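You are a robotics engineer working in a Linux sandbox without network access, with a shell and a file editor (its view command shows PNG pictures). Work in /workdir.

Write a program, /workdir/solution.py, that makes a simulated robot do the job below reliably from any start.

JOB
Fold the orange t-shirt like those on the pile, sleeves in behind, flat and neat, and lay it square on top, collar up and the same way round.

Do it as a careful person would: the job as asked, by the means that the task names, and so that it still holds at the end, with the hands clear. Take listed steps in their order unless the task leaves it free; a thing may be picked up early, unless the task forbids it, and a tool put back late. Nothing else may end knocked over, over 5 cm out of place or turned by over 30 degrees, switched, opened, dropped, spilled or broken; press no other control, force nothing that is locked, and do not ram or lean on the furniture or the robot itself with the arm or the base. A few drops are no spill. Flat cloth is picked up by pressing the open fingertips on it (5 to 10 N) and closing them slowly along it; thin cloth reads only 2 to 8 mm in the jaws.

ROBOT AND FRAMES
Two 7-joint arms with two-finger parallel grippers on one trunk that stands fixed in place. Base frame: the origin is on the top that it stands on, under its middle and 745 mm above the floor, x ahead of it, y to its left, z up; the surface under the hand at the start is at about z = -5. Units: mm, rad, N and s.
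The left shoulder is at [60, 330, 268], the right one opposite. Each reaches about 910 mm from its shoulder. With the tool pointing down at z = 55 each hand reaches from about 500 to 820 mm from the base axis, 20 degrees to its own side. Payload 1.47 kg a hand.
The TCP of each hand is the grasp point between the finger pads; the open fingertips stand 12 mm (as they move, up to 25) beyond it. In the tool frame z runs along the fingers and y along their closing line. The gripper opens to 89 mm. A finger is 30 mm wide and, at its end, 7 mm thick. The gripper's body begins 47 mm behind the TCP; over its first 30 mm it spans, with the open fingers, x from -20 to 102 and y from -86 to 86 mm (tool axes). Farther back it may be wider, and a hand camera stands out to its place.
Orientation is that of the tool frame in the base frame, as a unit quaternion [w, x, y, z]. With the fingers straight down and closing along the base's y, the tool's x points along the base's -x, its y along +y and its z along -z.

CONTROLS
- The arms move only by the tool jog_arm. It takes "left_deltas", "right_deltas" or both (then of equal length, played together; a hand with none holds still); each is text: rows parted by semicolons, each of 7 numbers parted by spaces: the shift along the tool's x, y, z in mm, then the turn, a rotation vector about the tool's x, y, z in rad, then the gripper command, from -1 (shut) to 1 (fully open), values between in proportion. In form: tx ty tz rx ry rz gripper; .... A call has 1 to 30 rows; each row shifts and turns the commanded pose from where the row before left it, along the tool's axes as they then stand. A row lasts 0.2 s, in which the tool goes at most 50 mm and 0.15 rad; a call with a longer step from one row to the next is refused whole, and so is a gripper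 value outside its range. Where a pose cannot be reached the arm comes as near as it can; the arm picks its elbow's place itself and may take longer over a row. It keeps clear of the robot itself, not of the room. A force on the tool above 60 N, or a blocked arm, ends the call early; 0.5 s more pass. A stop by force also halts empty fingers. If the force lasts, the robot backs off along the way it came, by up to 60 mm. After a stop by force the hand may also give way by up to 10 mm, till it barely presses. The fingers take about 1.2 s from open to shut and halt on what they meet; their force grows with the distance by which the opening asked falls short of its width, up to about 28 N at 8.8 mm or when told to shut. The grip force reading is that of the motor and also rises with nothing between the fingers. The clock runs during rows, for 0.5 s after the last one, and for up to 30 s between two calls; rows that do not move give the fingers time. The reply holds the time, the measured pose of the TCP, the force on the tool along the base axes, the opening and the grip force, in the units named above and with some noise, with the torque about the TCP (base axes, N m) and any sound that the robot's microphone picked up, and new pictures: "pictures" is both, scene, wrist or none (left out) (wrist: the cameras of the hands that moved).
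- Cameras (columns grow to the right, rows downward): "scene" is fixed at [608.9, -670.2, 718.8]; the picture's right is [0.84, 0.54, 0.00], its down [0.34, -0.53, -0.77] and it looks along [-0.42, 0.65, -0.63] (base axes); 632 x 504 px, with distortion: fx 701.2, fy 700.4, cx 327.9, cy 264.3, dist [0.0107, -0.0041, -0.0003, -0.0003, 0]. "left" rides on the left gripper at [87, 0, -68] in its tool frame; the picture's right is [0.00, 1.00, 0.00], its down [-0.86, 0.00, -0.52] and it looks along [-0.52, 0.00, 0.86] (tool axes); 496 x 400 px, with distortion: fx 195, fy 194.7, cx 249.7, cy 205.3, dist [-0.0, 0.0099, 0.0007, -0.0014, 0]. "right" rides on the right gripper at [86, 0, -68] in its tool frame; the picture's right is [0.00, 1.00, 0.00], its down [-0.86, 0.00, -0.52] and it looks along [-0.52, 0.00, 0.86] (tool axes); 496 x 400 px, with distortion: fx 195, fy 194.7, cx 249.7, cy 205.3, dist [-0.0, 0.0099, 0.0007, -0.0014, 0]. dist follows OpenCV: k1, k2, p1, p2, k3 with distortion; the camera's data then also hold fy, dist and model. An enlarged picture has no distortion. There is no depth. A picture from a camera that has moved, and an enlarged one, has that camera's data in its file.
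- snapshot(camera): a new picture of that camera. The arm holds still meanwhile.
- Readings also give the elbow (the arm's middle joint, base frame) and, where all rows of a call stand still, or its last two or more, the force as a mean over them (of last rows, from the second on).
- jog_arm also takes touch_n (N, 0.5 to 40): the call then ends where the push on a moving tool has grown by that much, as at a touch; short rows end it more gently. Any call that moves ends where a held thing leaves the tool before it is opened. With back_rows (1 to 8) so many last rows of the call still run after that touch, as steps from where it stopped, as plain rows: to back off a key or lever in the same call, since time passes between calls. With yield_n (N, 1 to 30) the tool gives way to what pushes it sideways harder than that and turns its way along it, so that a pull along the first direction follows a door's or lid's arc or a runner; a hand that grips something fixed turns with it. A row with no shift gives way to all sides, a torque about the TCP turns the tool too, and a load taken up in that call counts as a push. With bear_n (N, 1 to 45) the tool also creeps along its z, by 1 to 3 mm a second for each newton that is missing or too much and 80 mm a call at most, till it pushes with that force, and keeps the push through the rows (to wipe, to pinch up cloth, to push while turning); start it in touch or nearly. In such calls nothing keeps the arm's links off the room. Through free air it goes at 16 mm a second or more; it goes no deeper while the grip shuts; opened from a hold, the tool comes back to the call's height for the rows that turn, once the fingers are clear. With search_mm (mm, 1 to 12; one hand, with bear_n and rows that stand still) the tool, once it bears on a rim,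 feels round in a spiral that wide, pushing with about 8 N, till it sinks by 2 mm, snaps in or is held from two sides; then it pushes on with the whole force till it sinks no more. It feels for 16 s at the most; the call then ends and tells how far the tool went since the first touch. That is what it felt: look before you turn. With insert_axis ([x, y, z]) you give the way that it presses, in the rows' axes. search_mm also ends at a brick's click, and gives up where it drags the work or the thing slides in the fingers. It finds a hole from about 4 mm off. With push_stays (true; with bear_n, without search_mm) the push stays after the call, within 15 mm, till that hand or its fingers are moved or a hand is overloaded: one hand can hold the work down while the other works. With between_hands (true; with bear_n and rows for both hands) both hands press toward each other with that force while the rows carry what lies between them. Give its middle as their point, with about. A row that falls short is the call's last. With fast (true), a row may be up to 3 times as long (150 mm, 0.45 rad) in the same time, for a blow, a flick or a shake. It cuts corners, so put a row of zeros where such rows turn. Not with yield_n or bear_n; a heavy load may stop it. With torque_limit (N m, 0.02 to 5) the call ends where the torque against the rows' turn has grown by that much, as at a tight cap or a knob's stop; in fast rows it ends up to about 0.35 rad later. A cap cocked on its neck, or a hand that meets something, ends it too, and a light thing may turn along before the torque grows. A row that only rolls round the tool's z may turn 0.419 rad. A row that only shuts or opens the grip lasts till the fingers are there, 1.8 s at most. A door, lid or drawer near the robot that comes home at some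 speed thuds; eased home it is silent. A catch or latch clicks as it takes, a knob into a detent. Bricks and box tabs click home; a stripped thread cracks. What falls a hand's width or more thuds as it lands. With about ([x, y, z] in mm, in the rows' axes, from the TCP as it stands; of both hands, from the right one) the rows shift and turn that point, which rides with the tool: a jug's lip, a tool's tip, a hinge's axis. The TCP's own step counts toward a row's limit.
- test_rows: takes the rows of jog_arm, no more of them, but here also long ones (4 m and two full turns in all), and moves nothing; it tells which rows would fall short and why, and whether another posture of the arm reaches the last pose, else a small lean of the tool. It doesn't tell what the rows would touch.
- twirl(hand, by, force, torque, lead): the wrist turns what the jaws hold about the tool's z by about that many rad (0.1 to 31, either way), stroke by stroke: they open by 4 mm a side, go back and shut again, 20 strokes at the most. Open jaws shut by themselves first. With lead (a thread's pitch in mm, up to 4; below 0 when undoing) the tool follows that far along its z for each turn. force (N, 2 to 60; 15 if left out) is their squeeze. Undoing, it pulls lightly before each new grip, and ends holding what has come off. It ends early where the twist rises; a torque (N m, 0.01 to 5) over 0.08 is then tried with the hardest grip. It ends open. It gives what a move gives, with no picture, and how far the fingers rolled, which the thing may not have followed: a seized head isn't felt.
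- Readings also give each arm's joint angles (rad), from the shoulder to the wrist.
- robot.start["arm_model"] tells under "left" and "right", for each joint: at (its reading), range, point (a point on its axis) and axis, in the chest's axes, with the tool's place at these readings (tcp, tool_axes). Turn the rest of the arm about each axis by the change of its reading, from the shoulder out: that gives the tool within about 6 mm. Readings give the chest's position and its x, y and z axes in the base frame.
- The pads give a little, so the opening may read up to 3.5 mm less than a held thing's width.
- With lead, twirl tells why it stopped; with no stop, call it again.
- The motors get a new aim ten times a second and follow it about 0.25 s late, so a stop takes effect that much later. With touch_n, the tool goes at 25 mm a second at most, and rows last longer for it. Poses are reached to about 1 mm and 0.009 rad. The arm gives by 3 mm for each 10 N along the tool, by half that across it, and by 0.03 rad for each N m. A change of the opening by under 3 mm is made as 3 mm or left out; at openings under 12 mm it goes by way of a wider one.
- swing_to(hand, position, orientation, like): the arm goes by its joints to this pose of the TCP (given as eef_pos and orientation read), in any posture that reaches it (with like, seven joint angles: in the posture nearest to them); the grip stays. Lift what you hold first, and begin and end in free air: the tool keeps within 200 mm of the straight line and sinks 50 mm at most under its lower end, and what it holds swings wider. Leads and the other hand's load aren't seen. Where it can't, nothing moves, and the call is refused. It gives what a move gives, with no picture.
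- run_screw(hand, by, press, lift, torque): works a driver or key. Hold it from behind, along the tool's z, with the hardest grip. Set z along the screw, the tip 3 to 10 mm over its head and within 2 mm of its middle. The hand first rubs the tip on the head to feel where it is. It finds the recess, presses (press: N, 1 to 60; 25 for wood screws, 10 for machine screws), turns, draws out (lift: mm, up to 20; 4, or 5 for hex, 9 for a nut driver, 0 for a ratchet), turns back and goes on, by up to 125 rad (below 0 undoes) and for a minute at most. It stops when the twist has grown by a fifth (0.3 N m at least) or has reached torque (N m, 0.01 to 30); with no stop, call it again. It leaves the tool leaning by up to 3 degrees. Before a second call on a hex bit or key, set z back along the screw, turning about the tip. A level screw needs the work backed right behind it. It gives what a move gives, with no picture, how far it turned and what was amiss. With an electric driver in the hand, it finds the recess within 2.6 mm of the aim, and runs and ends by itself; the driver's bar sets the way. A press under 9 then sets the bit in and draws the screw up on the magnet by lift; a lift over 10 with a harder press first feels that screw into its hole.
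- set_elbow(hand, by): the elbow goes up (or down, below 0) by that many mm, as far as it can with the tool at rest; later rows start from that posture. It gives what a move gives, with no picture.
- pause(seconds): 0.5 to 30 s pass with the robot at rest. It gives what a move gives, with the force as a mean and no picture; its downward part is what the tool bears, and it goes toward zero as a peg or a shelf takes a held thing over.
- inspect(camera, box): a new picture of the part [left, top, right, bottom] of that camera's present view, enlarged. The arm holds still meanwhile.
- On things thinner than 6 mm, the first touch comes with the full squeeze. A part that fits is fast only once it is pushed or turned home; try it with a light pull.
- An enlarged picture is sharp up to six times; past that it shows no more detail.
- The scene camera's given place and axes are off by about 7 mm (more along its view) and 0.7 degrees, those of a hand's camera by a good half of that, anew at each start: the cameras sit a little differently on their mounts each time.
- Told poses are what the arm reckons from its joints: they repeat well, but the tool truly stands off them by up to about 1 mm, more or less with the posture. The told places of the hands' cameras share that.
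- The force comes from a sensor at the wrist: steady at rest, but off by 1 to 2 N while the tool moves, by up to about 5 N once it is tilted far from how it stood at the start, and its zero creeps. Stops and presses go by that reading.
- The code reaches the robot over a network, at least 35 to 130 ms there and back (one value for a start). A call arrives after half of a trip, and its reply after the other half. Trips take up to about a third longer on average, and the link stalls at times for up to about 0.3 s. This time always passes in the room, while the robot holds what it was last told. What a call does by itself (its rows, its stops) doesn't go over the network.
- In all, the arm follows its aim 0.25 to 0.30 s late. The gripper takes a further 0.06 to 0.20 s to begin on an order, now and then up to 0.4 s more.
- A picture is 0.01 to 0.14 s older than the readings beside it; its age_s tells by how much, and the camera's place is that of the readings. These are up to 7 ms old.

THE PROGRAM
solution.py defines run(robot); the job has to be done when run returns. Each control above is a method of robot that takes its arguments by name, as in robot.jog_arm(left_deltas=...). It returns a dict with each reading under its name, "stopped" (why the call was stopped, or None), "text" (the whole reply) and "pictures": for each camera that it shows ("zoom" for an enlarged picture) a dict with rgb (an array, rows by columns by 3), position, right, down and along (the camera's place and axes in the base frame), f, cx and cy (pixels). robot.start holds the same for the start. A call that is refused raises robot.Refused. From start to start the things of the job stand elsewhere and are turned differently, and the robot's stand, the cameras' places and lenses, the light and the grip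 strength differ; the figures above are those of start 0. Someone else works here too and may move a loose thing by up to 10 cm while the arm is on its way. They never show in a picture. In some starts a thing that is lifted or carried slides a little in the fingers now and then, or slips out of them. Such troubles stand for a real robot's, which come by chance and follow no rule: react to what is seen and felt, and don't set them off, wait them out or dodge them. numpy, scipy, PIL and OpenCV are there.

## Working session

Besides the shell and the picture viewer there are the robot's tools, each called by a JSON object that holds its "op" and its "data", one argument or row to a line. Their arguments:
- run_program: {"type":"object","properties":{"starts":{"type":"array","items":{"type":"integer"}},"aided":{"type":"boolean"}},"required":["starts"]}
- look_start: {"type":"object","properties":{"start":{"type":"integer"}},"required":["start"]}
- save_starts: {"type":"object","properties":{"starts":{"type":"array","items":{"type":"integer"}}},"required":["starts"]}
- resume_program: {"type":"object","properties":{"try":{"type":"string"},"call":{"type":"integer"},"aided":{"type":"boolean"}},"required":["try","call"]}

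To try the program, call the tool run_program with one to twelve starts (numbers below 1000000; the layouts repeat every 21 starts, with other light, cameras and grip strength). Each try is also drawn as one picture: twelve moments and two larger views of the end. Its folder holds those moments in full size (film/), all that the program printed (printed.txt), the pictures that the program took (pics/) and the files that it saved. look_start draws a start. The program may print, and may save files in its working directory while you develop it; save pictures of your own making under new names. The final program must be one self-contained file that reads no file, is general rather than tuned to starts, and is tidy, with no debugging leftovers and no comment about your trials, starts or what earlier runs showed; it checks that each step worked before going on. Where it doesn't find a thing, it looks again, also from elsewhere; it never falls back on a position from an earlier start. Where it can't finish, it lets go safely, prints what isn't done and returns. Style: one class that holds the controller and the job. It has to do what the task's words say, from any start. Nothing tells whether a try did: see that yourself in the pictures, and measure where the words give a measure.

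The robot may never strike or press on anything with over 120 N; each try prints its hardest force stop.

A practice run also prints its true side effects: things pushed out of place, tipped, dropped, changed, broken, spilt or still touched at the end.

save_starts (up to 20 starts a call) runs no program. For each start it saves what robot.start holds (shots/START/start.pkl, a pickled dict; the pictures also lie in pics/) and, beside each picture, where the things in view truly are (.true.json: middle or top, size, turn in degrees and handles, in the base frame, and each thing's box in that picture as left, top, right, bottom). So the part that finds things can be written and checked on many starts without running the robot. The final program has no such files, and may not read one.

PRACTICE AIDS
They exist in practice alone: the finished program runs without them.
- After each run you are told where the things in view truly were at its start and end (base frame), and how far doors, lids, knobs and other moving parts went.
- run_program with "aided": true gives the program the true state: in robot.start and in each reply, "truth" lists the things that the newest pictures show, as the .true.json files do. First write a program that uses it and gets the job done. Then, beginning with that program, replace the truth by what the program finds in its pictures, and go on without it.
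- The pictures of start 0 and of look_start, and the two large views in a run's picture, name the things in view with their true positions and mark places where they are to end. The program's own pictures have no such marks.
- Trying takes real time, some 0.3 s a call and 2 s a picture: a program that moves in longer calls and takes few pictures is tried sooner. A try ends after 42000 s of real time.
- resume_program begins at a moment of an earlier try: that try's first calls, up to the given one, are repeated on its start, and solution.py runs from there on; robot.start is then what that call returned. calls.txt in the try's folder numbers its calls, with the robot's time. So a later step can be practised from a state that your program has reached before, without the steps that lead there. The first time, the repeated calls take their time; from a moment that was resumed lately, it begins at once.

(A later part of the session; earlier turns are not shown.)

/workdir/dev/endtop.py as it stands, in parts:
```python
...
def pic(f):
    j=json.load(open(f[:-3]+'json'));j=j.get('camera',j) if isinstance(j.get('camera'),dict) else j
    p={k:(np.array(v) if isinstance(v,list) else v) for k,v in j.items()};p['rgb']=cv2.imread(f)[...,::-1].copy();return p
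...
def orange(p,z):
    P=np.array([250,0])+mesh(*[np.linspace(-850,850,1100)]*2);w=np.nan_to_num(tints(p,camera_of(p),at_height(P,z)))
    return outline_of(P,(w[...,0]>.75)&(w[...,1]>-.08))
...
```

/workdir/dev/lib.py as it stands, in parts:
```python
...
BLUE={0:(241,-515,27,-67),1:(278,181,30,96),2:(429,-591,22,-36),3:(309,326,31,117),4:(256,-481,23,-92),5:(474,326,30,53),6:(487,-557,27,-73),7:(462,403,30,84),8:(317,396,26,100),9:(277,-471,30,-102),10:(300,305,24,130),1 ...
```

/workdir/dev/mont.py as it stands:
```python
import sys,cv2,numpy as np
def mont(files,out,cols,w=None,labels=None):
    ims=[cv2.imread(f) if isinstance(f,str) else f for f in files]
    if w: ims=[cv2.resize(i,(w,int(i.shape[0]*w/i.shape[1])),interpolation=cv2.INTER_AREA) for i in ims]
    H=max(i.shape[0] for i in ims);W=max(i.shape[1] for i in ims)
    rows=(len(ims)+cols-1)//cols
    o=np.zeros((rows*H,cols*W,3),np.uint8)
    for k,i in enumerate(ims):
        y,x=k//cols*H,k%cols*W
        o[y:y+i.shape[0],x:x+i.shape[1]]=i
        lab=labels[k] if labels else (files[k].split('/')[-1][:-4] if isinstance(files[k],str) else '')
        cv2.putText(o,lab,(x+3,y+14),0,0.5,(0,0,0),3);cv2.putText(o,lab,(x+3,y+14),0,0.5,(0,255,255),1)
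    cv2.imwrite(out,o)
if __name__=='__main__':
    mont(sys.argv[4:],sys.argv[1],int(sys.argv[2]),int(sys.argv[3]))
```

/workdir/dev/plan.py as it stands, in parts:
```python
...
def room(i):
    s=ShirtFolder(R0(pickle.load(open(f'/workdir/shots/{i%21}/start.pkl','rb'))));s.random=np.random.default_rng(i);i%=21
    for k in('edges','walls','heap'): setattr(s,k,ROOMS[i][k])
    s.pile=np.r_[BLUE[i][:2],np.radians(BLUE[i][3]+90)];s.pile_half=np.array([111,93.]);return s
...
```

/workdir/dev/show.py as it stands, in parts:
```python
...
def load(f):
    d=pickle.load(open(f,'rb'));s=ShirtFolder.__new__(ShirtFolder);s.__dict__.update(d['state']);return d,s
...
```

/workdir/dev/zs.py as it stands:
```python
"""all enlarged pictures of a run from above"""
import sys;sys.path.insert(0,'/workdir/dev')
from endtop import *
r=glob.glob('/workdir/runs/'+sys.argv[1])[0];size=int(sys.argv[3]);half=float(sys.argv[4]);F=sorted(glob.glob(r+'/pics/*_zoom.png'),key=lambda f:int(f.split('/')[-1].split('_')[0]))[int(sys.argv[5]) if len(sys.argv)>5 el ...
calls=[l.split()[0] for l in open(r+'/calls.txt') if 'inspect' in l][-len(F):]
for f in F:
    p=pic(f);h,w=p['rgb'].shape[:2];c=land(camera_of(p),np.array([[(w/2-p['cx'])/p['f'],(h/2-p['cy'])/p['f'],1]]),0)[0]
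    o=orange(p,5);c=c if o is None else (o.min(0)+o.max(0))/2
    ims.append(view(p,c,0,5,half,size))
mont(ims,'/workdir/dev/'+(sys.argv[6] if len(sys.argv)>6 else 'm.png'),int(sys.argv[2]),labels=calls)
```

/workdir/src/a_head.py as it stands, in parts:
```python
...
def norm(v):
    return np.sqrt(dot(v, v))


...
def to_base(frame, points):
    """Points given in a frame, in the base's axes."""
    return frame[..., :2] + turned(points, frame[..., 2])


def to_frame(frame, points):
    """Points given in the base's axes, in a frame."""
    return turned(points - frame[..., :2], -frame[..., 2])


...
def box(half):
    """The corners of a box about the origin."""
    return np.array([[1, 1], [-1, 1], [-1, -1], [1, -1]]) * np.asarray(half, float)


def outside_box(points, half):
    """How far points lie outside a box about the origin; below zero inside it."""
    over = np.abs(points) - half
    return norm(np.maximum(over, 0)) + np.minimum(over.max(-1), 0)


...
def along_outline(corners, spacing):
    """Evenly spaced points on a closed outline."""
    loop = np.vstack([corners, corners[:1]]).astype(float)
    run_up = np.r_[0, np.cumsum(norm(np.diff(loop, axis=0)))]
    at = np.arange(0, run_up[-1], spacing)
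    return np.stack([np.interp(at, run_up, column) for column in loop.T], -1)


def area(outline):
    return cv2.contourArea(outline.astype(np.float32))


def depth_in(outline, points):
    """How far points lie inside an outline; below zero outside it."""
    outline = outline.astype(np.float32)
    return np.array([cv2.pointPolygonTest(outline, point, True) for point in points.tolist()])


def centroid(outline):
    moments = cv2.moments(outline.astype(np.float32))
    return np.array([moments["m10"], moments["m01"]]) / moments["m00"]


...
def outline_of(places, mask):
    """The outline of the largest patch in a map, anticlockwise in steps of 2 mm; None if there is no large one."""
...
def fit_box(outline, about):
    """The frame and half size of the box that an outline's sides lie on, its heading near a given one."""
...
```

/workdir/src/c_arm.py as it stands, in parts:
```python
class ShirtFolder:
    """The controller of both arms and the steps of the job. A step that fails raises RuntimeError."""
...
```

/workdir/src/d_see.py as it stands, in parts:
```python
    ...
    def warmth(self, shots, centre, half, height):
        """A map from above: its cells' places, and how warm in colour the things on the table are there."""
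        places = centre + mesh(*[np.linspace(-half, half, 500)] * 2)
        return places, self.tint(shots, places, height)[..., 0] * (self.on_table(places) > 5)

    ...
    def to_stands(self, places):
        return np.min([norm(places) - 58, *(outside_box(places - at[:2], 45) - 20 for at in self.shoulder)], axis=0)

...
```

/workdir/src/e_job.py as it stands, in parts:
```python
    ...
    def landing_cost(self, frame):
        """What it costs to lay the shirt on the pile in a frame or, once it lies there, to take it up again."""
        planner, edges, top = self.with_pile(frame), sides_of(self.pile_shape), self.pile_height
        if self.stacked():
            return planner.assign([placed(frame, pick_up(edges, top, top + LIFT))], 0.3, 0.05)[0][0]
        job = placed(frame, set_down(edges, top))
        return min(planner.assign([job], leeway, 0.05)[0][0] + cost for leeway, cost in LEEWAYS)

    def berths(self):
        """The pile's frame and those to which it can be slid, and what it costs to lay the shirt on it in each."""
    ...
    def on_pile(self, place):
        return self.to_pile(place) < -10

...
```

```bash
cd /workdir && cat src/z_dev.py; cat dev/endtop.py; ls runs/082_start84018 runs/082_start84018/film; cat runs/082_start84018/printed.txt
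```

```text
import pickle, os, sys, time, glob, traceback, json
class Tap:
    """counts and logs calls"""
    def __init__(s, robot):
        s.r = robot; s.start = robot.start; s.Refused = robot.Refused; s.n = 0; s.last = robot.start; s.t0 = time.time()
        s.out = open("log.txt", "w")
    def log(s, m): print(f"#{s.n} [{time.time()-s.t0:.0f}s t={s.last.get('t')}] {m}", file=s.out, flush=True)
    def __getattr__(s, name):
        def call(**kw):
            who = "<".join(f.name for f in traceback.extract_stack()[-2:-9:-1] if f.name not in ("command", "logged", "attempt"))[:40]
            s.n += 1
            try: r = getattr(s.r, name)(**kw)
            except s.Refused as e: s.log(f"REFUSED {name} {e}"); raise
            s.last = r
            if "left_joint angles" in r:
                f = lambda v: " ".join(f"{x:.0f}" for x in v)
                sh = [x[x.find("("):] for x in r["text"].split("\n") if "out of reach" in x]
                s.log(f"  {who} {'STOP '+r['stopped'] if r['stopped'] else ''} " + " | ".join(f"{f(r[h+'_eef_pos'])} o={r[h+'_opening']} F={f(r[h+'_contact_force'])} q={' '.join(f'{x:.1f}' for x in r[h+'_joint angles'])}" for h in NAMES) + (f" SHORT {sh}" if sh else ""))
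            return r
        return call
def tstr(r):
    for t in r.get("truth", []):
        if t["name"].startswith("orange"):
            return f"own={np.array(t['own_corners']).astype(int).tolist()} neck={np.array(t['neck']).astype(int).tolist()} open={t['lies_open']} top={t['top_z']}"
class Dev(ShirtFolder):
    k = 0
    def look(s, places, height=4.0, *a, **kw):
        out = super().look(places, height, *a, **kw); r = s.robot.last
        name = next(f.name for f in traceback.extract_stack()[-2::-1] if f.name not in ("see_shirt", "look"))
        s.k += 1; hand = min(HANDS, key=lambda h: norm(s.read_pose(h)[0] - r["pictures"]["zoom"]["position"]))
        pickle.dump(dict(pic=r["pictures"]["zoom"], truth=r.get("truth"), hand=hand, places=places, height=height, n=s.robot.n, t=r.get("t"),
                         state={k: v for k, v in s.__dict__.items() if k not in ("robot", "lens")}), open(f"{s.k:02d}_{name}.pkl", "wb"))
        s.robot.log(f"LOOK {s.k:02d}_{name} z={s.table_z:.1f} {tstr(r)}")
        return out
    def read_room(s, shots):
        super().read_room(shots); s.robot.log(f"WALLS {[(round(float(heading(w)), 1), int(w[2])) for w in s.walls]}")
    def reach_for(s, plan):
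        s.robot.log(f"HOLD room={plan[1]:.0f} cost={plan[0]:.0f} " + " ".join(f"{h}:{np.round(v[0,:2]).tolist()} yaw={v[0,3]:.1f} tilt={norm(v[0,4:6]):.2f},{norm(v[-1,4:6]):.2f} j3={v[0,7]:.1f}" for h, v in plan[2].items()))
        return super().reach_for(plan)
    def site(s, *a):
        t0 = time.time(); out = super().site(*a); s.lastsite = out[1]
        s.robot.log(f"SITE {sys._getframe(1).f_code.co_name} cost={out[0]:.0f} {out[1].round(2)} {time.time()-t0:.0f}s"); return out
    def slide_pile(s, goal):
        s.robot.log(f"SLIDE {s.pile.round(2)} to {goal.round(2)}")
        try: super().slide_pile(goal)
        finally: s.robot.log(f"SLID {(s.pile - goal).round(2)}")
    def packet(s):
        p, h = fit_box(s.shirt, s.frame[2] + np.pi); q, o, ps = to_frame(p, s.shirt), to_frame(s.pile, s.shirt), s.pile_shape
        s.robot.log(f"PACKET {to_frame(s.pile, p[:2]).round()} {wrap(p[2] - s.pile[2]):.2f} over {(np.ptp(q, axis=0) - np.ptp(ps, axis=0)).round()} jut {outside_box(q, h).max():.0f} lack {-depth_in(q, ps).min():.0f} edges {np.r_[o.max(0) - ps.max(0), o.min(0) - ps.min(0)].round()}")
        return super().packet()
    def swing(s, hand, w):
        t = s.robot.last.get("t"); ok = super().swing(hand, w); d = np.abs(s.read(hand, "joint angles") - s.posture(hand, w)).max()
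        if ok and d > 0.1: s.robot.log(f"POSTURE off by {d:.2f} wanted {s.posture(hand, w).round(1)}")
        return ok
    def command(s, control, **kw):
        try: super().command(control, **kw)
        finally:
            B = [s.body(h, s.read(h, "joint angles"), s.state[h][6]) for h in HANDS]; r = [B[0][1], B[1][1], room_between(B[0][0], B[1][0])]
            if min(r) < 0: s.robot.log(f"TIGHT {np.round(r)}")
    def lies_as(s, folds, *a):
        L = {}
        def prof(frame, event, arg):
            if event == "return" and frame.f_code.co_name == "lies_as": L.update(frame.f_locals)
        sys.setprofile(prof)
        try: ok = super().lies_as(folds, *a)
        finally: sys.setprofile(None)
        s.robot.log(f"LIES {folds} {ok} miss={L['missing']:.0f} sur={L['surplus']:.0f} up={s.face_up} {L['frame'].round(2)}")
        return ok
    def attempt(s, step, *a):
        def logged(*a):
            try: step(*a)
            except RuntimeError as e: s.robot.log(f"TROUBLE {step.__name__}: {e}"); raise
        logged.__name__ = step.__name__
        if time.time() - s.robot.t0 > LIMIT: raise TimeoutError("dev limit")
        return super().attempt(logged, *a)
LIMIT = 4200
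def run(robot):
    tap = Tap(robot); n = int(os.getcwd().split("start")[-1])
    try:
        if robot.start["t"] == 0: s = Exp(tap); s.vary(n); s.do_job()
        else:
            d = pickle.load(open(glob.glob(f"/workdir/runs/{RESUME[n]}*.pkl")[0], "rb"))
            s = Exp.__new__(Exp); s.__dict__.update(d["state"]); s.robot = tap; tap.n = d["n"]
            s.lens = [pickle.load(open("/workdir/shots/0/start.pkl", "rb"))["pictures"][h] for h in NAMES]
            s.resumed(n)
    except Exception as e:
        tap.log("FAILED " + traceback.format_exc()); print("failed:", repr(e)[:150])
"""last enlarged picture of each run, from above"""
import sys;sys.path.insert(0,'/workdir/dev')
from lib import *
def pic(f):
    j=json.load(open(f[:-3]+'json'));j=j.get('camera',j) if isinstance(j.get('camera'),dict) else j
    p={k:(np.array(v) if isinstance(v,list) else v) for k,v in j.items()};p['rgb']=cv2.imread(f)[...,::-1].copy();return p
def view(p,c,ang,z,half,size):
    ax=np.linspace(half,-half,size);P=c+turned(mesh(ax,ax),ang);cam=camera_of(p)
    px=pixels_of(p,(at_height(P,z)-cam[0])@cam[1].T).astype(np.float32)
    return cv2.remap(np.ascontiguousarray(p['rgb'][...,::-1]),px,None,cv2.INTER_LINEAR)
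def orange(p,z):
    P=np.array([250,0])+mesh(*[np.linspace(-850,850,1100)]*2);w=np.nan_to_num(tints(p,camera_of(p),at_height(P,z)))
    return outline_of(P,(w[...,0]>.75)&(w[...,1]>-.08))
if __name__=='__main__':
    ims=[];L=[];size=int(sys.argv[3]) if len(sys.argv)>3 else 480
    for r in sorted(sum((glob.glob('/workdir/runs/'+q) for q in sys.argv[1].split(',')),[])):
        n=int(r.split('start')[1]);b=BLUE.get(n%21,(0,0,26,96));z=b[2]+22;p=pic(sorted(glob.glob(r+'/pics/*_zoom.png'))[-1])
        o=orange(p,z);fr,h=fit_box(o,np.radians(b[3]+90));q=to_frame(fr,o);im=view(p,fr[:2],fr[2],z,160,size)
        k=size/320;cv2.rectangle(im,(int(size/2-94.5*k),int(size/2-114.5*k)),(int(size/2+94.5*k),int(size/2+114.5*k)),(255,255,255),1);cv2.line(im,(size//2,30),(size//2,110),(255,255,255),1)
        ims.append(im);L.append(f"{n} {np.ptp(q,axis=0).round().astype(int)} jut {outside_box(q,h).max():.0f}")
    mont(ims,'/workdir/dev/m.png',int(sys.argv[2]) if len(sys.argv)>2 else 4,labels=L)
runs/082_start84018:
calls.txt
film
film.png
pics
printed.txt
solution.py

runs/082_start84018/film:
00_0s.png
01_19s.png
02_38s.png
03_49s.png
04_111s.png
05_134s.png
06_187s.png
07_227s.png
08_272s.png
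09_304s.png
10_384s.png
11_442s.png
The orange shirt lies folded on the pile.
```

```bash
cd /workdir && cat dev/lib.py | head -60; cat dev/berth.py; python3 dev/endtop.py '082*' 4 440
```

```text
import sys,glob,pickle,time,json;sys.path.insert(0,'/workdir/dev')
from mont import mont
import numpy as np,cv2
exec("".join(open(f).read() for f in sorted(glob.glob('/workdir/src/[a-y]_*.py'))))
np.set_printoptions(precision=2,suppress=True,linewidth=170)
def survey(i): return pickle.load(open(glob.glob(f'/workdir/runs/02[01]_start{i}/survey.pkl')[0],'rb'))
class R0:
    class Refused(Exception): pass
    def __init__(s,st): s.start=st
BLUE={0:(241,-515,27,-67),1:(278,181,30,96),2:(429,-591,22,-36),3:(309,326,31,117),4:(256,-481,23,-92),5:(474,326,30,53),6:(487,-557,27,-73),7:(462,403,30,84),8:(317,396,26,100),9:(277,-471,30,-102),10:(300,305,24,130),11:(349,539,29,96),12:(238,121,28,92),13:(351,439,22,99),14:(394,403,24,75),15:(443,-270,31,-24),16:(62,-570,25,-103),17:(369,-346,23,-97),18:(178,-85,22,-98),19:(286,157,27,116)}
import sys;sys.path.insert(0,'/workdir/dev')
from plan import *
def one(i):
    s=room(i);im,draw=canvas(s);s.shirt=s.heap;s.pile_shape=along_outline(box(s.pile_half-3),2);t0=time.time();G=[]
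    B=s.berths();t1=time.time();ShirtFolder.berths,keep=(lambda s:B),ShirtFolder.berths
    s.slide_aside=G.append;s.make_room();ShirtFolder.berths=keep;home=s.pile;s.pile=G[0];t2=time.time()
    c,F=s.folding_site(lay_by_hem,s.departure);draw(to_base(F,SHIRT),(0,120,255));draw(s.heap,(0,0,0));draw(to_base(s.pile,box(s.pile_half)),(255,0,0))
    k=norm(B[0]-G[0]).argmin();P=[s.plan_push(home,s.pile),s.plan_push(s.pile,home)] if k else []
    print(i,to_frame(home,s.pile[:2]).round(),f'n={len(B[0])} home {B[1][0]:.0f} berth {B[1][k]:.0f} site {c:.0f} dep {s.departure(F[None])[0]:.0f} land {s.landing_cost(s.pile):.0f} cpu {t1-t0:.0f} {t2-t1:.0f} over',(-s.on_table(to_base(F,[*CORNERS,SLEEVE,SLEEVE*(1,-1)]))).reshape(2,2).max(1).round(),*[f'{p[1]:.0f}/{p[0]:.0f}' for p in P],flush=True);return im
import multiprocessing as mp
L=list(map(int,sys.argv[1:])) or range(20);mont(mp.Pool(2).map(one,L,1),'/workdir/dev/m.png',5,labels=list(map(str,L)))
```

View /workdir/dev/m.png

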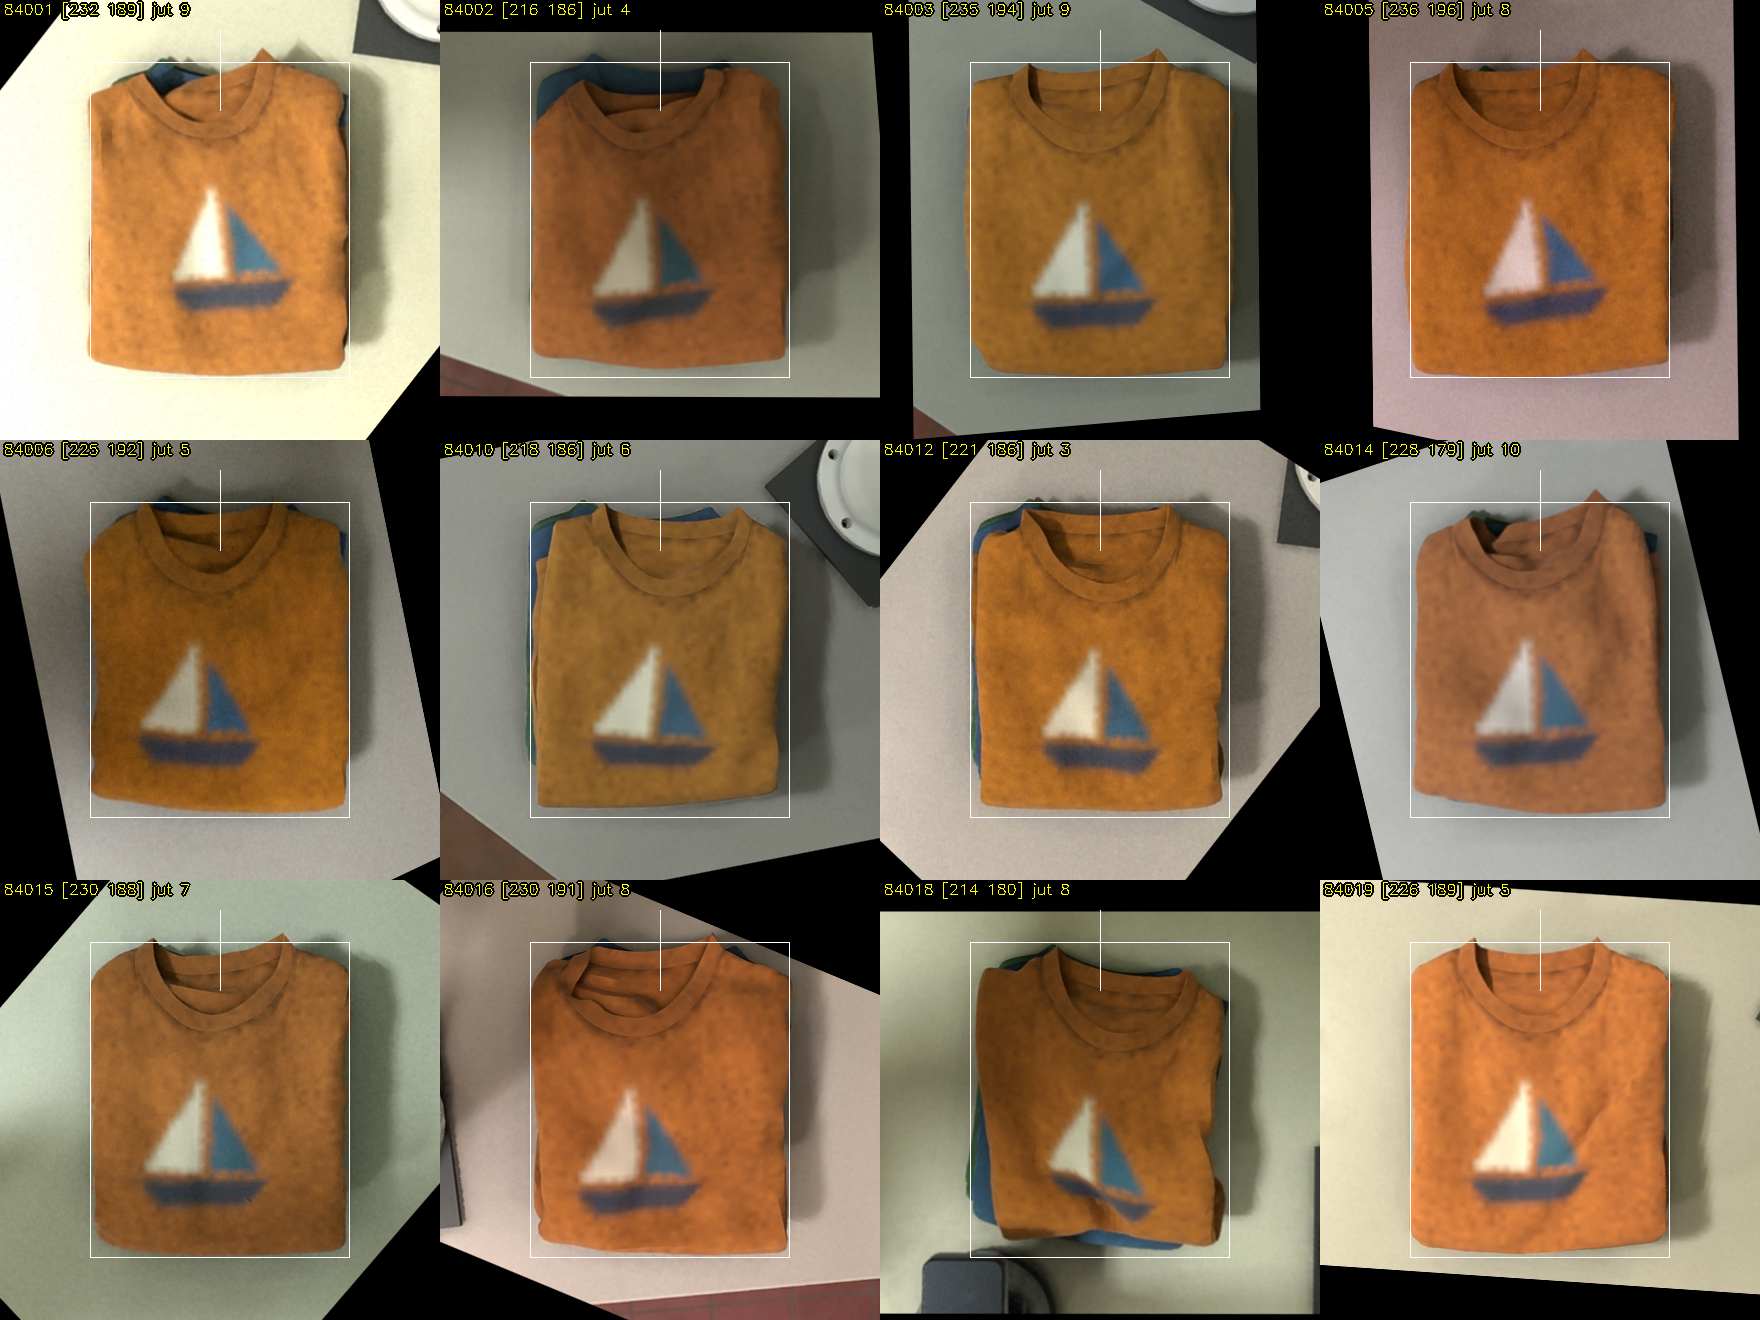

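```bash
cd /workdir && cat dev/plan.py && cat > dev/dent.py <<'EOF'
import sys;sys.path.insert(0,'/workdir/dev')
from endtop import *
for r in sorted(sum((glob.glob('/workdir/runs/'+q) for q in sys.argv[1].split(',')),[])):
    try:
        n=int(r.split('start')[1]);b=BLUE.get(n%21,(0,0,26,96));z=b[2]+22;p=pic(sorted(glob.glob(r+'/pics/*_zoom.png'))[-1])
        o=orange(p,z);fr,h=fit_box(o,np.radians(b[3]+90));q=to_frame(fr,o)
        hull=cv2.convexHull(q.astype(np.float32))
        body=q[q[:,0]<h[0]-45]
        d=depth_in(hull,body)
        ob=outside_box(body,h)
        print(r[14:],np.ptp(q,axis=0).round(),f'dent {d.max():.1f} rms {np.sqrt((d**2).mean()):.1f} | box std {ob.std():.1f} mean {ob.mean():.1f} min {ob.min():.1f} area {area(q)/1e3:.1f}')
    except Exception as e: print(r,repr(e)[:60])
EOF
python3 dev/dent.py '07[0-9]*,080*,082*'
```

```text
import sys,os;os.environ['OMP_NUM_THREADS']=os.environ['OPENBLAS_NUM_THREADS']='1';sys.path.insert(0,'/workdir/dev')
from lib import *
SRC="".join(open(f).read() for f in sorted(glob.glob('/workdir/src/[a-y]_*.py')))
for ab in os.environ.get('SUB','').split('||'):
    if ab: a,b=ab.split('=>');assert a in SRC,a;SRC=SRC.replace(a,b)
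exec(SRC)
exec(open('/workdir/dev/why.py').read())
ROOMS=pickle.load(open('/workdir/runs/rooms.pkl','rb'))
def room(i):
    s=ShirtFolder(R0(pickle.load(open(f'/workdir/shots/{i%21}/start.pkl','rb'))));s.random=np.random.default_rng(i);i%=21
    for k in('edges','walls','heap'): setattr(s,k,ROOMS[i][k])
    s.pile=np.r_[BLUE[i][:2],np.radians(BLUE[i][3]+90)];s.pile_half=np.array([111,93.]);return s
def canvas(s):
    im=np.full((280,400,3),255,np.uint8)
    def px(p): p=np.asarray(p);return np.c_[(800-p[:,1])/4,(880-p[:,0])/4].astype(np.int32)
    P=mesh(880-4*np.arange(280.),800-4*np.arange(400.));im[np.minimum(s.on_table(P),s.to_things(P))<0]=190
    im[(s.walls[:,2]-P@s.walls[:,:2].T).min(-1)<0]=(90,140,90)
    def draw(p,c,closed=True): cv2.polylines(im,[px(p)],closed,c,1,cv2.LINE_AA)
    draw(to_base(s.pile,[(0,0),(110,0)]),(255,0,0))
    return im,draw
def one(i):
    s=room(i);t0=time.time();s.landing=s.find_landing();t2=time.time()
    c,F=s.folding_site(lay_by_hem);t1=time.time();im,draw=canvas(s)
    s.frame=F;s.shirt=to_base(F,s.shape(3));pk=s.packet();o=to_frame(pk,s.shirt)
    best=lambda pk:s.best_carry(pk,o)
    P=[s.assign([lay_by_hem(F)])[0]]+[s.assign([s.next_fold(k,s.shape(k),F)],.8)[0] for k in range(3)]+[best(pk)]
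    if P[-1][1]<0: p,g=s.best_drag(pk,o);P+=[p,best(g)];draw(to_base(g,o),(200,0,200))
    draw(to_base(F,SHIRT),(0,120,255))
    for h,t in P[-1][2].items(): draw(t,((0,160,0),(0,0,200))[h],False)
    print(i,F.round(1),s.landing,f'cost {c:.0f} cpu {t2-t0:.0f} {t1-t2:.0f} clear {s.to_things(to_base(F,along_outline(SHIRT,10))).min():.0f} over {-s.on_table(to_base(F,SHIRT)).min():.0f}',*[f'{p[1]:.0f}/{p[0]:.0f}' for p in P],*[f'\n     {k} '+why(s,p[2]) for k,p in enumerate(P) if p[1]<3],flush=True)
    return im
if __name__=='__main__':
  import multiprocessing as mp
  L=list(map(int,sys.argv[1:])) or range(20)
  mont(mp.Pool(2).map(one,L,1),'/workdir/dev/m.png',5,labels=list(map(str,L)))
070_start225 [224. 195.] dent 4.0 rms 1.9 | box std 2.5 mean -2.1 min -10.7 area 38.9
071_start225 [221. 187.] dent 5.7 rms 2.4 | box std 2.9 mean -2.1 min -10.8 area 35.7
072_start225 [218. 189.] dent 3.5 rms 1.4 | box std 2.3 mean -1.3 min -10.6 area 37.3
073_start225 [222. 192.] dent 3.3 rms 1.6 | box std 2.9 mean -1.6 min -12.7 area 37.8
074_start225 [222. 189.] dent 4.1 rms 1.5 | box std 2.9 mean -1.8 min -12.8 area 37.6
075_start225 [223. 192.] dent 4.4 rms 2.0 | box std 3.5 mean -2.1 min -15.4 area 38.5
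076_start225 [225. 189.] dent 2.2 rms 0.9 | box std 2.1 mean -1.5 min -10.3 area 38.9
077_start232 [231. 181.] dent 6.3 rms 2.2 | box std 2.5 mean -2.1 min -8.0 area 37.3
077_start233 [223. 166.] dent 3.0 rms 1.0 | box std 1.5 mean -1.2 min -5.5 area 32.6
077_start234 [217. 179.] dent 2.3 rms 0.6 | box std 1.9 mean -1.5 min -8.8 area 35.0
077_start236 [304. 335.] dent 14.3 rms 4.9 | box std 23.3 mean -21.3 min -81.9 area 68.4
077_start237 [227. 183.] dent 8.9 rms 3.1 | box std 2.4 mean -2.6 min -9.6 area 35.9
077_start241 [232. 182.] dent 4.4 rms 1.4 | box std 2.6 mean -2.1 min -10.7 area 37.7
077_start243 [277. 400.] dent 54.1 rms 18.7 | box std 17.9 mean -15.0 min -44.3 area 85.6
077_start245 [224. 189.] dent 5.1 rms 0.8 | box std 2.6 mean -1.9 min -11.4 area 37.2
077_start246 [225. 184.] dent 2.1 rms 0.7 | box std 1.6 mean -1.3 min -7.2 area 38.0
077_start247 [225. 183.] dent 1.9 rms 0.6 | box std 2.0 mean -1.5 min -7.6 area 37.6
077_start249 [356. 390.] dent 52.2 rms 17.3 | box std 20.0 mean -18.0 min -53.1 area 96.0
077_start250 [262. 391.] dent 55.2 rms 22.7 | box std 28.6 mean -24.6 min -85.7 area 59.4
078_start21000 [381. 398.] dent 56.1 rms 16.5 | box std 21.0 mean -17.8 min -60.4 area 110.4
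078_start21002 [229. 187.] dent 5.1 rms 1.1 | box std 2.0 mean -1.4 min -7.0 area 37.8
078_start21005 [395. 397.] dent 57.2 rms 16.2 | box std 20.2 mean -17.7 min -57.5 area 113.1
078_start21006 [217. 185.] dent 6.7 rms 2.3 | box std 2.3 mean -2.2 min -8.1 area 36.2
078_start21007 [349. 281.] dent 25.8 rms 11.4 | box std 28.9 mean -37.5 min -99.3 area 54.9
078_start21009 [278. 399.] dent 9.3 rms 2.2 | box std 11.1 mean -8.0 min -45.5 area 91.5
078_start21012 [379. 188.] dent 21.2 rms 6.2 | box std 18.6 mean -19.0 min -69.3 area 44.8
078_start21013 [354. 404.] dent 15.1 rms 6.8 | box std 12.8 mean -10.7 min -40.4 area 110.0
078_start21017 [277. 415.] dent 92.4 rms 35.1 | box std 30.8 mean -30.1 min -93.7 area 67.3
078_start21018 [135. 151.] dent 3.6 rms 0.9 | box std 11.9 mean -10.1 min -37.8 area 12.9
078_start21019 [327. 273.] dent 133.9 rms 45.4 | box std 36.5 mean -25.4 min -131.6 area 71.2
078_start21023 [219. 179.] dent 4.3 rms 1.9 | box std 2.6 mean -2.4 min -11.5 area 34.9
079_start20 [230. 189.] dent 3.4 rms 1.2 | box std 2.3 mean -2.2 min -7.3 area 39.6
079_start42001 [222. 181.] dent 2.8 rms 1.0 | box std 1.9 mean -1.7 min -8.2 area 36.5
079_start42002 [217. 198.] dent 3.5 rms 0.9 | box std 2.5 mean -2.4 min -9.5 area 38.7
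079_start42003 [229. 189.] dent 5.5 rms 1.4 | box std 1.9 mean -1.6 min -6.9 area 39.3
079_start42004 [233. 186.] dent 3.6 rms 1.3 | box std 2.5 mean -1.6 min -10.5 area 38.4
079_start42008 [225. 180.] dent 2.9 rms 1.0 | box std 2.0 mean -1.5 min -9.4 area 36.9
079_start42009 [231. 194.] dent 3.9 rms 1.4 | box std 3.3 mean -3.1 min -10.6 area 40.2
079_start42010 [234. 189.] dent 3.6 rms 1.4 | box std 2.0 mean -1.6 min -9.4 area 39.9
079_start42011 [215. 178.] dent 3.6 rms 1.3 | box std 2.5 mean -1.6 min -12.1 area 34.8
079_start42014 [221. 183.] dent 6.3 rms 1.5 | box std 3.5 mean -2.6 min -12.6 area 35.0
079_start42015 [383. 270.] dent 48.4 rms 14.9 | box std 14.7 mean -8.6 min -38.4 area 79.5
079_start42016 [212. 182.] dent 1.9 rms 0.6 | box std 2.2 mean -1.6 min -9.5 area 35.0
080_start63000 [228. 187.] dent 4.6 rms 1.9 | box std 3.2 mean -2.3 min -14.8 area 37.3
080_start63002 [222. 182.] dent 6.3 rms 2.6 | box std 2.2 mean -2.1 min -5.9 area 35.8
080_start63005 [227. 190.] dent 4.3 rms 1.7 | box std 2.0 mean -1.7 min -8.5 area 39.3
080_start63006 [234. 177.] dent 3.1 rms 1.1 | box std 2.4 mean -1.5 min -12.1 area 36.6
080_start63011 [219. 176.] dent 4.6 rms 1.5 | box std 2.0 mean -1.3 min -9.0 area 35.7
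080_start63012 [216. 186.] dent 7.1 rms 1.8 | box std 2.5 mean -2.0 min -9.9 area 35.9
080_start63014 [223. 190.] dent 5.6 rms 2.1 | box std 4.6 mean -3.6 min -19.6 area 37.2
080_start63015 [229. 186.] dent 4.0 rms 1.7 | box std 1.8 mean -1.8 min -7.6 area 38.6
080_start63016 [230. 196.] dent 4.6 rms 1.8 | box std 3.1 mean -2.0 min -12.6 area 38.7
080_start63017 [227. 186.] dent 6.2 rms 2.3 | box std 2.3 mean -2.0 min -8.4 area 38.7
080_start63018 [338. 300.] dent 43.5 rms 13.8 | box std 27.3 mean -18.1 min -86.8 area 72.5
080_start63019 [236. 200.] dent 3.2 rms 1.2 | box std 1.9 mean -1.7 min -8.0 area 42.2
082_start84001 [232. 189.] dent 3.4 rms 1.3 | box std 1.8 mean -1.5 min -8.5 area 39.1
082_start84002 [216. 186.] dent 2.6 rms 1.0 | box std 2.1 mean -1.6 min -8.1 area 36.0
082_start84003 [235. 194.] dent 2.8 rms 0.7 | box std 2.4 mean -1.9 min -12.4 area 41.2
082_start84005 [236. 196.] dent 2.5 rms 0.7 | box std 2.2 mean -1.9 min -9.8 area 41.9
082_start84006 [225. 192.] dent 6.8 rms 2.5 | box std 2.5 mean -1.9 min -10.3 area 39.0
082_start84010 [218. 186.] dent 4.4 rms 1.5 | box std 3.1 mean -2.6 min -10.8 area 35.9
082_start84012 [221. 186.] dent 5.1 rms 1.6 | box std 2.5 mean -2.5 min -7.0 area 37.2
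082_start84014 [228. 179.] dent 3.3 rms 1.1 | box std 3.1 mean -1.8 min -13.9 area 35.4
082_start84015 [230. 188.] dent 3.7 rms 1.3 | box std 1.8 mean -1.7 min -9.1 area 39.3
082_start84016 [230. 191.] dent 4.8 rms 1.9 | box std 2.3 mean -2.4 min -10.4 area 39.1
082_start84018 [214. 180.] dent 10.8 rms 4.2 | box std 4.2 mean -4.1 min -14.2 area 32.4
082_start84019 [226. 189.] dent 4.5 rms 1.9 | box std 1.8 mean -1.7 min -8.7 area 39.2
```

```bash
cd /workdir && cat > /tmp/clr.py <<'EOF'
import sys;sys.path.insert(0,'/workdir/dev')
from plan import *
for i in range(20):
    s=room(i);s.shirt=s.heap;s.pile_shape=along_outline(box(s.pile_half-3),2)
    a=s.to_stands(to_base(s.pile,s.pile_shape)).min();b=s.to_stands(to_base(s.pile,s.pile_shape-(30,0))).min()
    print(i,s.pile.round(1),f'stand {a:.0f} back {b:.0f} trunk {norm(to_base(s.pile,s.pile_shape-(30,0))).min():.0f} land {s.landing_cost(s.pile):.0f}')
EOF
python3 /tmp/clr.py
```

```text
0 [ 241.  -515.     0.4] stand 72 back 72 trunk 478 land 18
1 [278.  181.    3.2] stand 42 back 69 trunk 226 land 9
2 [ 429.  -591.     0.9] stand 279 back 279 trunk 622 land 281
3 [309.  326.    3.6] stand 47 back 74 trunk 351 land 5
4 [ 256. -481.   -0.] stand 28 back -0 trunk 405 land 3
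5 [474.  326.    2.5] stand 209 back 233 trunk 467 land 0
6 [ 487.  -557.     0.3] stand 263 back 242 trunk 608 land 288
7 [462. 403.   3.] stand 220 back 250 trunk 494 land 0
8 [317.  396.    3.3] stand 84 back 114 trunk 390 land 0
9 [ 277.  -471.    -0.2] stand 60 back 30 trunk 389 land 2
10 [300.  305.    3.8] stand 35 back 57 trunk 348 land 7
11 [349.  539.    3.2] stand 139 back 168 trunk 523 land 2
12 [238.  121.    3.2] stand 61 back 73 trunk 166 land 10
13 [351.  439.    3.3] stand 125 back 155 trunk 444 land 0
14 [394.  403.    2.9] stand 141 back 170 trunk 448 land 0
15 [ 443.  -270.     1.2] stand 192 back 180 trunk 425 land 0
16 [  62.  -570.    -0.2] stand 69 back 69 trunk 454 land 257
17 [ 369.  -346.    -0.1] stand 130 back 100 trunk 341 land 0
18 [178.  -85.   -0.1] stand 22 back -8 trunk 50 land 67
19 [286.  157.    3.6] stand 84 back 88 trunk 248 land 27
```

```bash
cd /workdir && grep -H "out of shape\|lie square" runs/*/log.txt | cut -c1-160; cat > /tmp/dent2.py <<'EOF'
import sys;sys.path.insert(0,'/workdir/dev')
from lib import *
for r in sorted(sum((glob.glob('/workdir/runs/'+q) for q in sys.argv[1].split(',')),[])):
    out=[]
    for f in sorted(glob.glob(r+'/*.pkl')):
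        if not ('see_packet' in f or '_fold' in f or 'slide_pile' in f): continue
        d=pickle.load(open(f,'rb'));s=ShirtFolder.__new__(ShirtFolder);s.__dict__.update(d['state'])
        if 'fold' in f and d['height']<14: continue
        pl=d['places'];c=(pl.min(0)+pl.max(0))/2
        P,w=s.warmth([(d['hand'],d['pic'])],c,np.abs(pl-c).max()+70,d['height']);o=outline_of(P,w>.45)
        if o is None: continue
        fr,h=fit_box(o,s.frame[2]+np.pi);q=to_frame(fr,o);body=q[q[:,0]<h[0]-45]
        dd=depth_in(cv2.convexHull(body.astype(np.float32)),body)
        out.append(f"{f.split('/')[-1][:2]}{'P' if s.on_pile(centroid(o)) else 't'} {dd.max():.0f}/{dd.mean():.1f}")
    print(r[14:],' | '.join(out))
EOF
python3 /tmp/dent2.py '077*,078*,079*,080*,081*'; sed -i 's/hull=cv2.convexHull(q.astype(np.float32))/hull=cv2.convexHull(q[q[:,0]<h[0]-45].astype(np.float32))/; s/rms {np.sqrt((d\*\*2).mean()):.1f}/mean {d.mean():.1f}/' dev/dent.py; python3 dev/dent.py '082*'
```

```text
runs/045_start159/log.txt:#184 [2341s t=None] TROUBLE fold_and_stack: the folded shirt does not come to lie square on the pile
runs/068_start195/log.txt:#129 [3176s t=None] TROUBLE fold_and_stack: the folded shirt does not come to lie square on the pile
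runs/069_start212/log.txt:#107 [2654s t=None] TROUBLE fold_and_stack: the folded shirt is out of shape
runs/069_start228/log.txt:#121 [2557s t=None] TROUBLE fold_and_stack: the folded shirt does not come to lie square on the pile
runs/077_start236/log.txt:#92 [2240s t=None] TROUBLE fold_and_stack: the folded shirt is out of shape
runs/080_start63018/log.txt:#189 [4613s t=None] TROUBLE fold_and_stack: the folded shirt does not come to lie square on the pile
runs/080_start63018/log.txt:#348 [7759s t=None] TROUBLE fold_and_stack: the folded shirt is out of shape
077_start232 08t 2/0.3 | 10t 8/1.1 | 11P 6/1.3 | 12P 6/1.2
077_start233 13t 3/0.4 | 15P 4/0.9 | 16P 4/0.6 | 17P 4/0.6 | 18P 4/0.6 | 19P 4/0.6
077_start234 10t 2/0.3 | 12t 4/0.8 | 13P 2/0.4 | 14P 2/0.3 | 15P 2/0.4
077_start236 09t 4/0.5
077_start237 09t 2/0.3 | 11P 8/1.3 | 12P 7/1.2 | 13P 8/1.4
077_start241 08t 4/0.8 | 10t 4/1.1 | 11P 5/1.2 | 12P 4/0.8
077_start243 
077_start245 09t 1/0.4 | 11P 2/0.3 | 12P 1/0.3 | 13P 2/0.3
077_start246 10t 2/0.4 | 13P 3/0.6 | 14P 2/0.3 | 15P 2/0.3 | 16P 2/0.4
077_start247 09t 3/0.5 | 11P 2/0.8 | 12P 1/0.4 | 13P 1/0.3
077_start249 
077_start250 
078_start21000 10t 4/0.8
078_start21002 09t 3/0.5 | 11P 5/0.9 | 12P 5/0.6 | 13P 5/0.6
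078_start21005 10t 1/0.3
078_start21006 10t 2/0.3 | 12P 9/1.4 | 13P 6/1.0 | 14P 5/1.0
078_start21007 08t 5/0.7
078_start21009 13t 3/0.6 | 15P 5/0.7 | 16P 3/0.5
078_start21012 09t 4/0.8
078_start21013 08t 2/0.4 | 10P 3/0.8 | 11P 3/0.6
078_start21017 08t 2/0.6 | 10P 4/0.8 | 11P 3/0.6
078_start21018 08t 2/0.5 | 18t 3/0.7
078_start21019 11t 3/0.6
078_start21023 11t 2/0.5 | 13P 6/1.4 | 14P 4/1.0 | 15P 4/1.0
079_start20 09t 2/0.5 | 11t 4/0.7 | 12P 3/1.0 | 13P 2/0.5 | 14P 3/0.6
079_start42001 08t 2/0.4 | 10t 7/1.1 | 11P 4/0.8 | 12P 3/0.6
079_start42002 09t 3/0.5 | 11P 7/1.3 | 12P 4/0.8 | 13P 5/0.8 | 14P 3/0.5 | 15P 7/1.7 | 16P 3/0.7 | 17P 3/0.6
079_start42003 17t 4/0.5 | 19P 8/1.6 | 20P 5/0.7 | 21P 6/0.8
079_start42004 08t 2/0.5 | 10P 8/1.7 | 11P 4/0.9
079_start42008 11t 2/0.3 | 13P 3/0.9 | 14P 3/0.6 | 15P 3/0.5
079_start42009 13t 7/1.4 | 15P 4/1.0 | 16P 4/1.0
079_start42010 08t 3/0.6 | 10t 6/1.1 | 11P 6/1.6 | 12P 3/0.7
079_start42011 08t 4/1.2 | 10P 5/0.9 | 11P 3/0.6
079_start42014 11t 1/0.2 | 13P 5/0.9 | 14P 5/0.6 | 15P 6/0.7
079_start42015 
079_start42016 09t 2/0.4 | 11P 3/0.7 | 12P 2/0.3 | 13P 2/0.2
080_start63000 09t 2/0.4 | 11P 6/1.0 | 12P 5/1.0 | 13P 4/1.0
080_start63002 09t 4/0.5 | 11P 3/0.6 | 12P 5/1.2 | 13P 6/1.2
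080_start63005 09t 2/0.3 | 11P 5/1.4 | 12P 4/1.0 | 13P 4/1.0
080_start63006 09t 1/0.2 | 11P 3/0.7 | 12P 3/0.6 | 13P 3/0.6
080_start63011 08t 3/0.5 | 10P 4/0.9 | 11P 4/0.7
080_start63012 09t 3/0.6 | 11t 4/0.9 | 12P 7/1.4 | 13P 8/1.0 | 14P 8/1.0
080_start63014 12t 3/0.8 | 14P 10/1.3 | 15P 5/1.0 | 16P 5/1.1
080_start63015 09t 2/0.5 | 11P 5/1.0 | 12P 4/0.9 | 13P 4/1.0
080_start63016 09t 2/0.4 | 11P 9/1.7 | 12P 6/1.2 | 13P 6/1.3
080_start63017 10t 3/1.0 | 12P 9/1.4 | 13P 5/1.0
080_start63018 08t 2/0.8 | 10P 8/1.5 | 11P 4/0.8 | 12P 4/0.8 | 13P 5/0.8 | 14P 5/0.8 | 15P 5/0.8 | 16P 5/0.8 | 17P 5/0.9 | 18P 5/0.8 | 19P 5/0.9 | 20P 5/0.8 | 21P 5/0.8 | 31t 3/0.9 | 33t 9/1.7 | 34t 10/1.6 | 35t 8/1.9
080_start63019 10t 3/0.7 | 11t 3/0.8 | 13t 6/1.5 | 14P 6/1.0 | 15P 4/0.8 | 16P 3/0.7
081_start63018 
082_start84001 [232. 189.] dent 2.6 mean 0.6 | box std 1.8 mean -1.5 min -8.5 area 39.1
082_start84002 [216. 186.] dent 2.6 mean 0.7 | box std 2.1 mean -1.6 min -8.1 area 36.0
082_start84003 [235. 194.] dent 2.6 mean 0.4 | box std 2.4 mean -1.9 min -12.4 area 41.2
082_start84005 [236. 196.] dent 2.3 mean 0.4 | box std 2.2 mean -1.9 min -9.8 area 41.9
082_start84006 [225. 192.] dent 6.7 mean 1.4 | box std 2.5 mean -1.9 min -10.3 area 39.0
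082_start84010 [218. 186.] dent 4.4 mean 0.8 | box std 3.1 mean -2.6 min -10.8 area 35.9
082_start84012 [221. 186.] dent 5.0 mean 1.0 | box std 2.5 mean -2.5 min -7.0 area 37.2
082_start84014 [228. 179.] dent 3.3 mean 0.7 | box std 3.1 mean -1.8 min -13.9 area 35.4
082_start84015 [230. 188.] dent 3.7 mean 0.7 | box std 1.8 mean -1.7 min -9.1 area 39.3
082_start84016 [230. 191.] dent 4.6 mean 1.1 | box std 2.3 mean -2.4 min -10.4 area 39.1
082_start84018 [214. 180.] dent 10.7 mean 2.8 | box std 4.2 mean -4.1 min -14.2 area 32.4
082_start84019 [226. 189.] dent 3.7 mean 0.8 | box std 1.8 mean -1.7 min -8.7 area 39.2
```

```bash
cd /workdir && cat > /tmp/b18.py <<'EOF'
import sys;sys.path.insert(0,'/workdir/dev')
from plan import *
def one(i):
    s=room(i);s.shirt=s.heap+(2000,0);s.pile_shape=along_outline(box(s.pile_half-3),2)
    F,C=s.berths();out=[]
    for k in [0,*np.argsort(C)[:8]]:
        f=F[k];b=s.to_stands(to_base(f,s.pile_shape-(30,0))).min()
        out.append(f'{i} {to_frame(s.pile,f[:2]).round()} cost {C[k]:.0f} back {b:.0f} land {s.landing_cost(f):.0f}')
    return "\n".join(out)
import multiprocessing as mp
print("\n\n".join(mp.Pool(2).map(one,[18,39,4,12],1)))
EOF
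python3 /tmp/b18.py; python3 dev/zs.py 082_start84018 5 360 330
```

```text
18 [0. 0.] cost 193 back -8 land 68
18 [  0. 200.] cost 133 back 13 land 9
18 [ 40. 196.] cost 135 back 43 land 9
18 [ 30. 147.] cost 135 back 22 land 13
18 [ 50. 245.] cost 141 back 21 land 6
18 [  0. 150.] cost 159 back -8 land 20
18 [0. 0.] cost 193 back -8 land 58
18 [  0. 100.] cost 217 back -8 land 41
18 [20. 98.] cost 218 back 12 land 39

39 [0. 0.] cost 161 back -8 land 60
39 [ 40. 196.] cost 134 back 43 land 8
39 [  0. 200.] cost 140 back 13 land 9
39 [ 50. 245.] cost 143 back 21 land 6
39 [ 30. 147.] cost 143 back 22 land 13
39 [  0. 150.] cost 156 back -8 land 23
39 [0. 0.] cost 161 back -8 land 65
39 [  0. 100.] cost 208 back -8 land 44
39 [20. 98.] cost 220 back 12 land 44

4 [0. 0.] cost 9 back -0 land 3
4 [0. 0.] cost 9 back -0 land 5
4 [ 0. 50.] cost 51 back -3 land 3
4 [  0. 100.] cost 57 back -3 land 1
4 [10. 49.] cost 60 back 6 land 2
4 [50. -0.] cost 64 back 47 land 1
4 [20. 98.] cost 66 back 16 land 0
4 [-10.  49.] cost 67 back -13 land 3
4 [  0. 150.] cost 70 back -3 land 1

12 [-0.  0.] cost 24 back 73 land 9
12 [-0.  0.] cost 24 back 73 land 8
12 [-100.    0.] cost 66 back 149 land 0
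12 [-98. -20.] cost 75 back 138 land 0
12 [-98.  20.] cost 76 back 157 land 0
12 [-50.   0.] cost 76 back 107 land 7
12 [ -0. -50.] cost 76 back 37 land 7
12 [ 0. 50.] cost 78 back 106 land 13
12 [-10. -49.] cost 78 back 46 land 7
```

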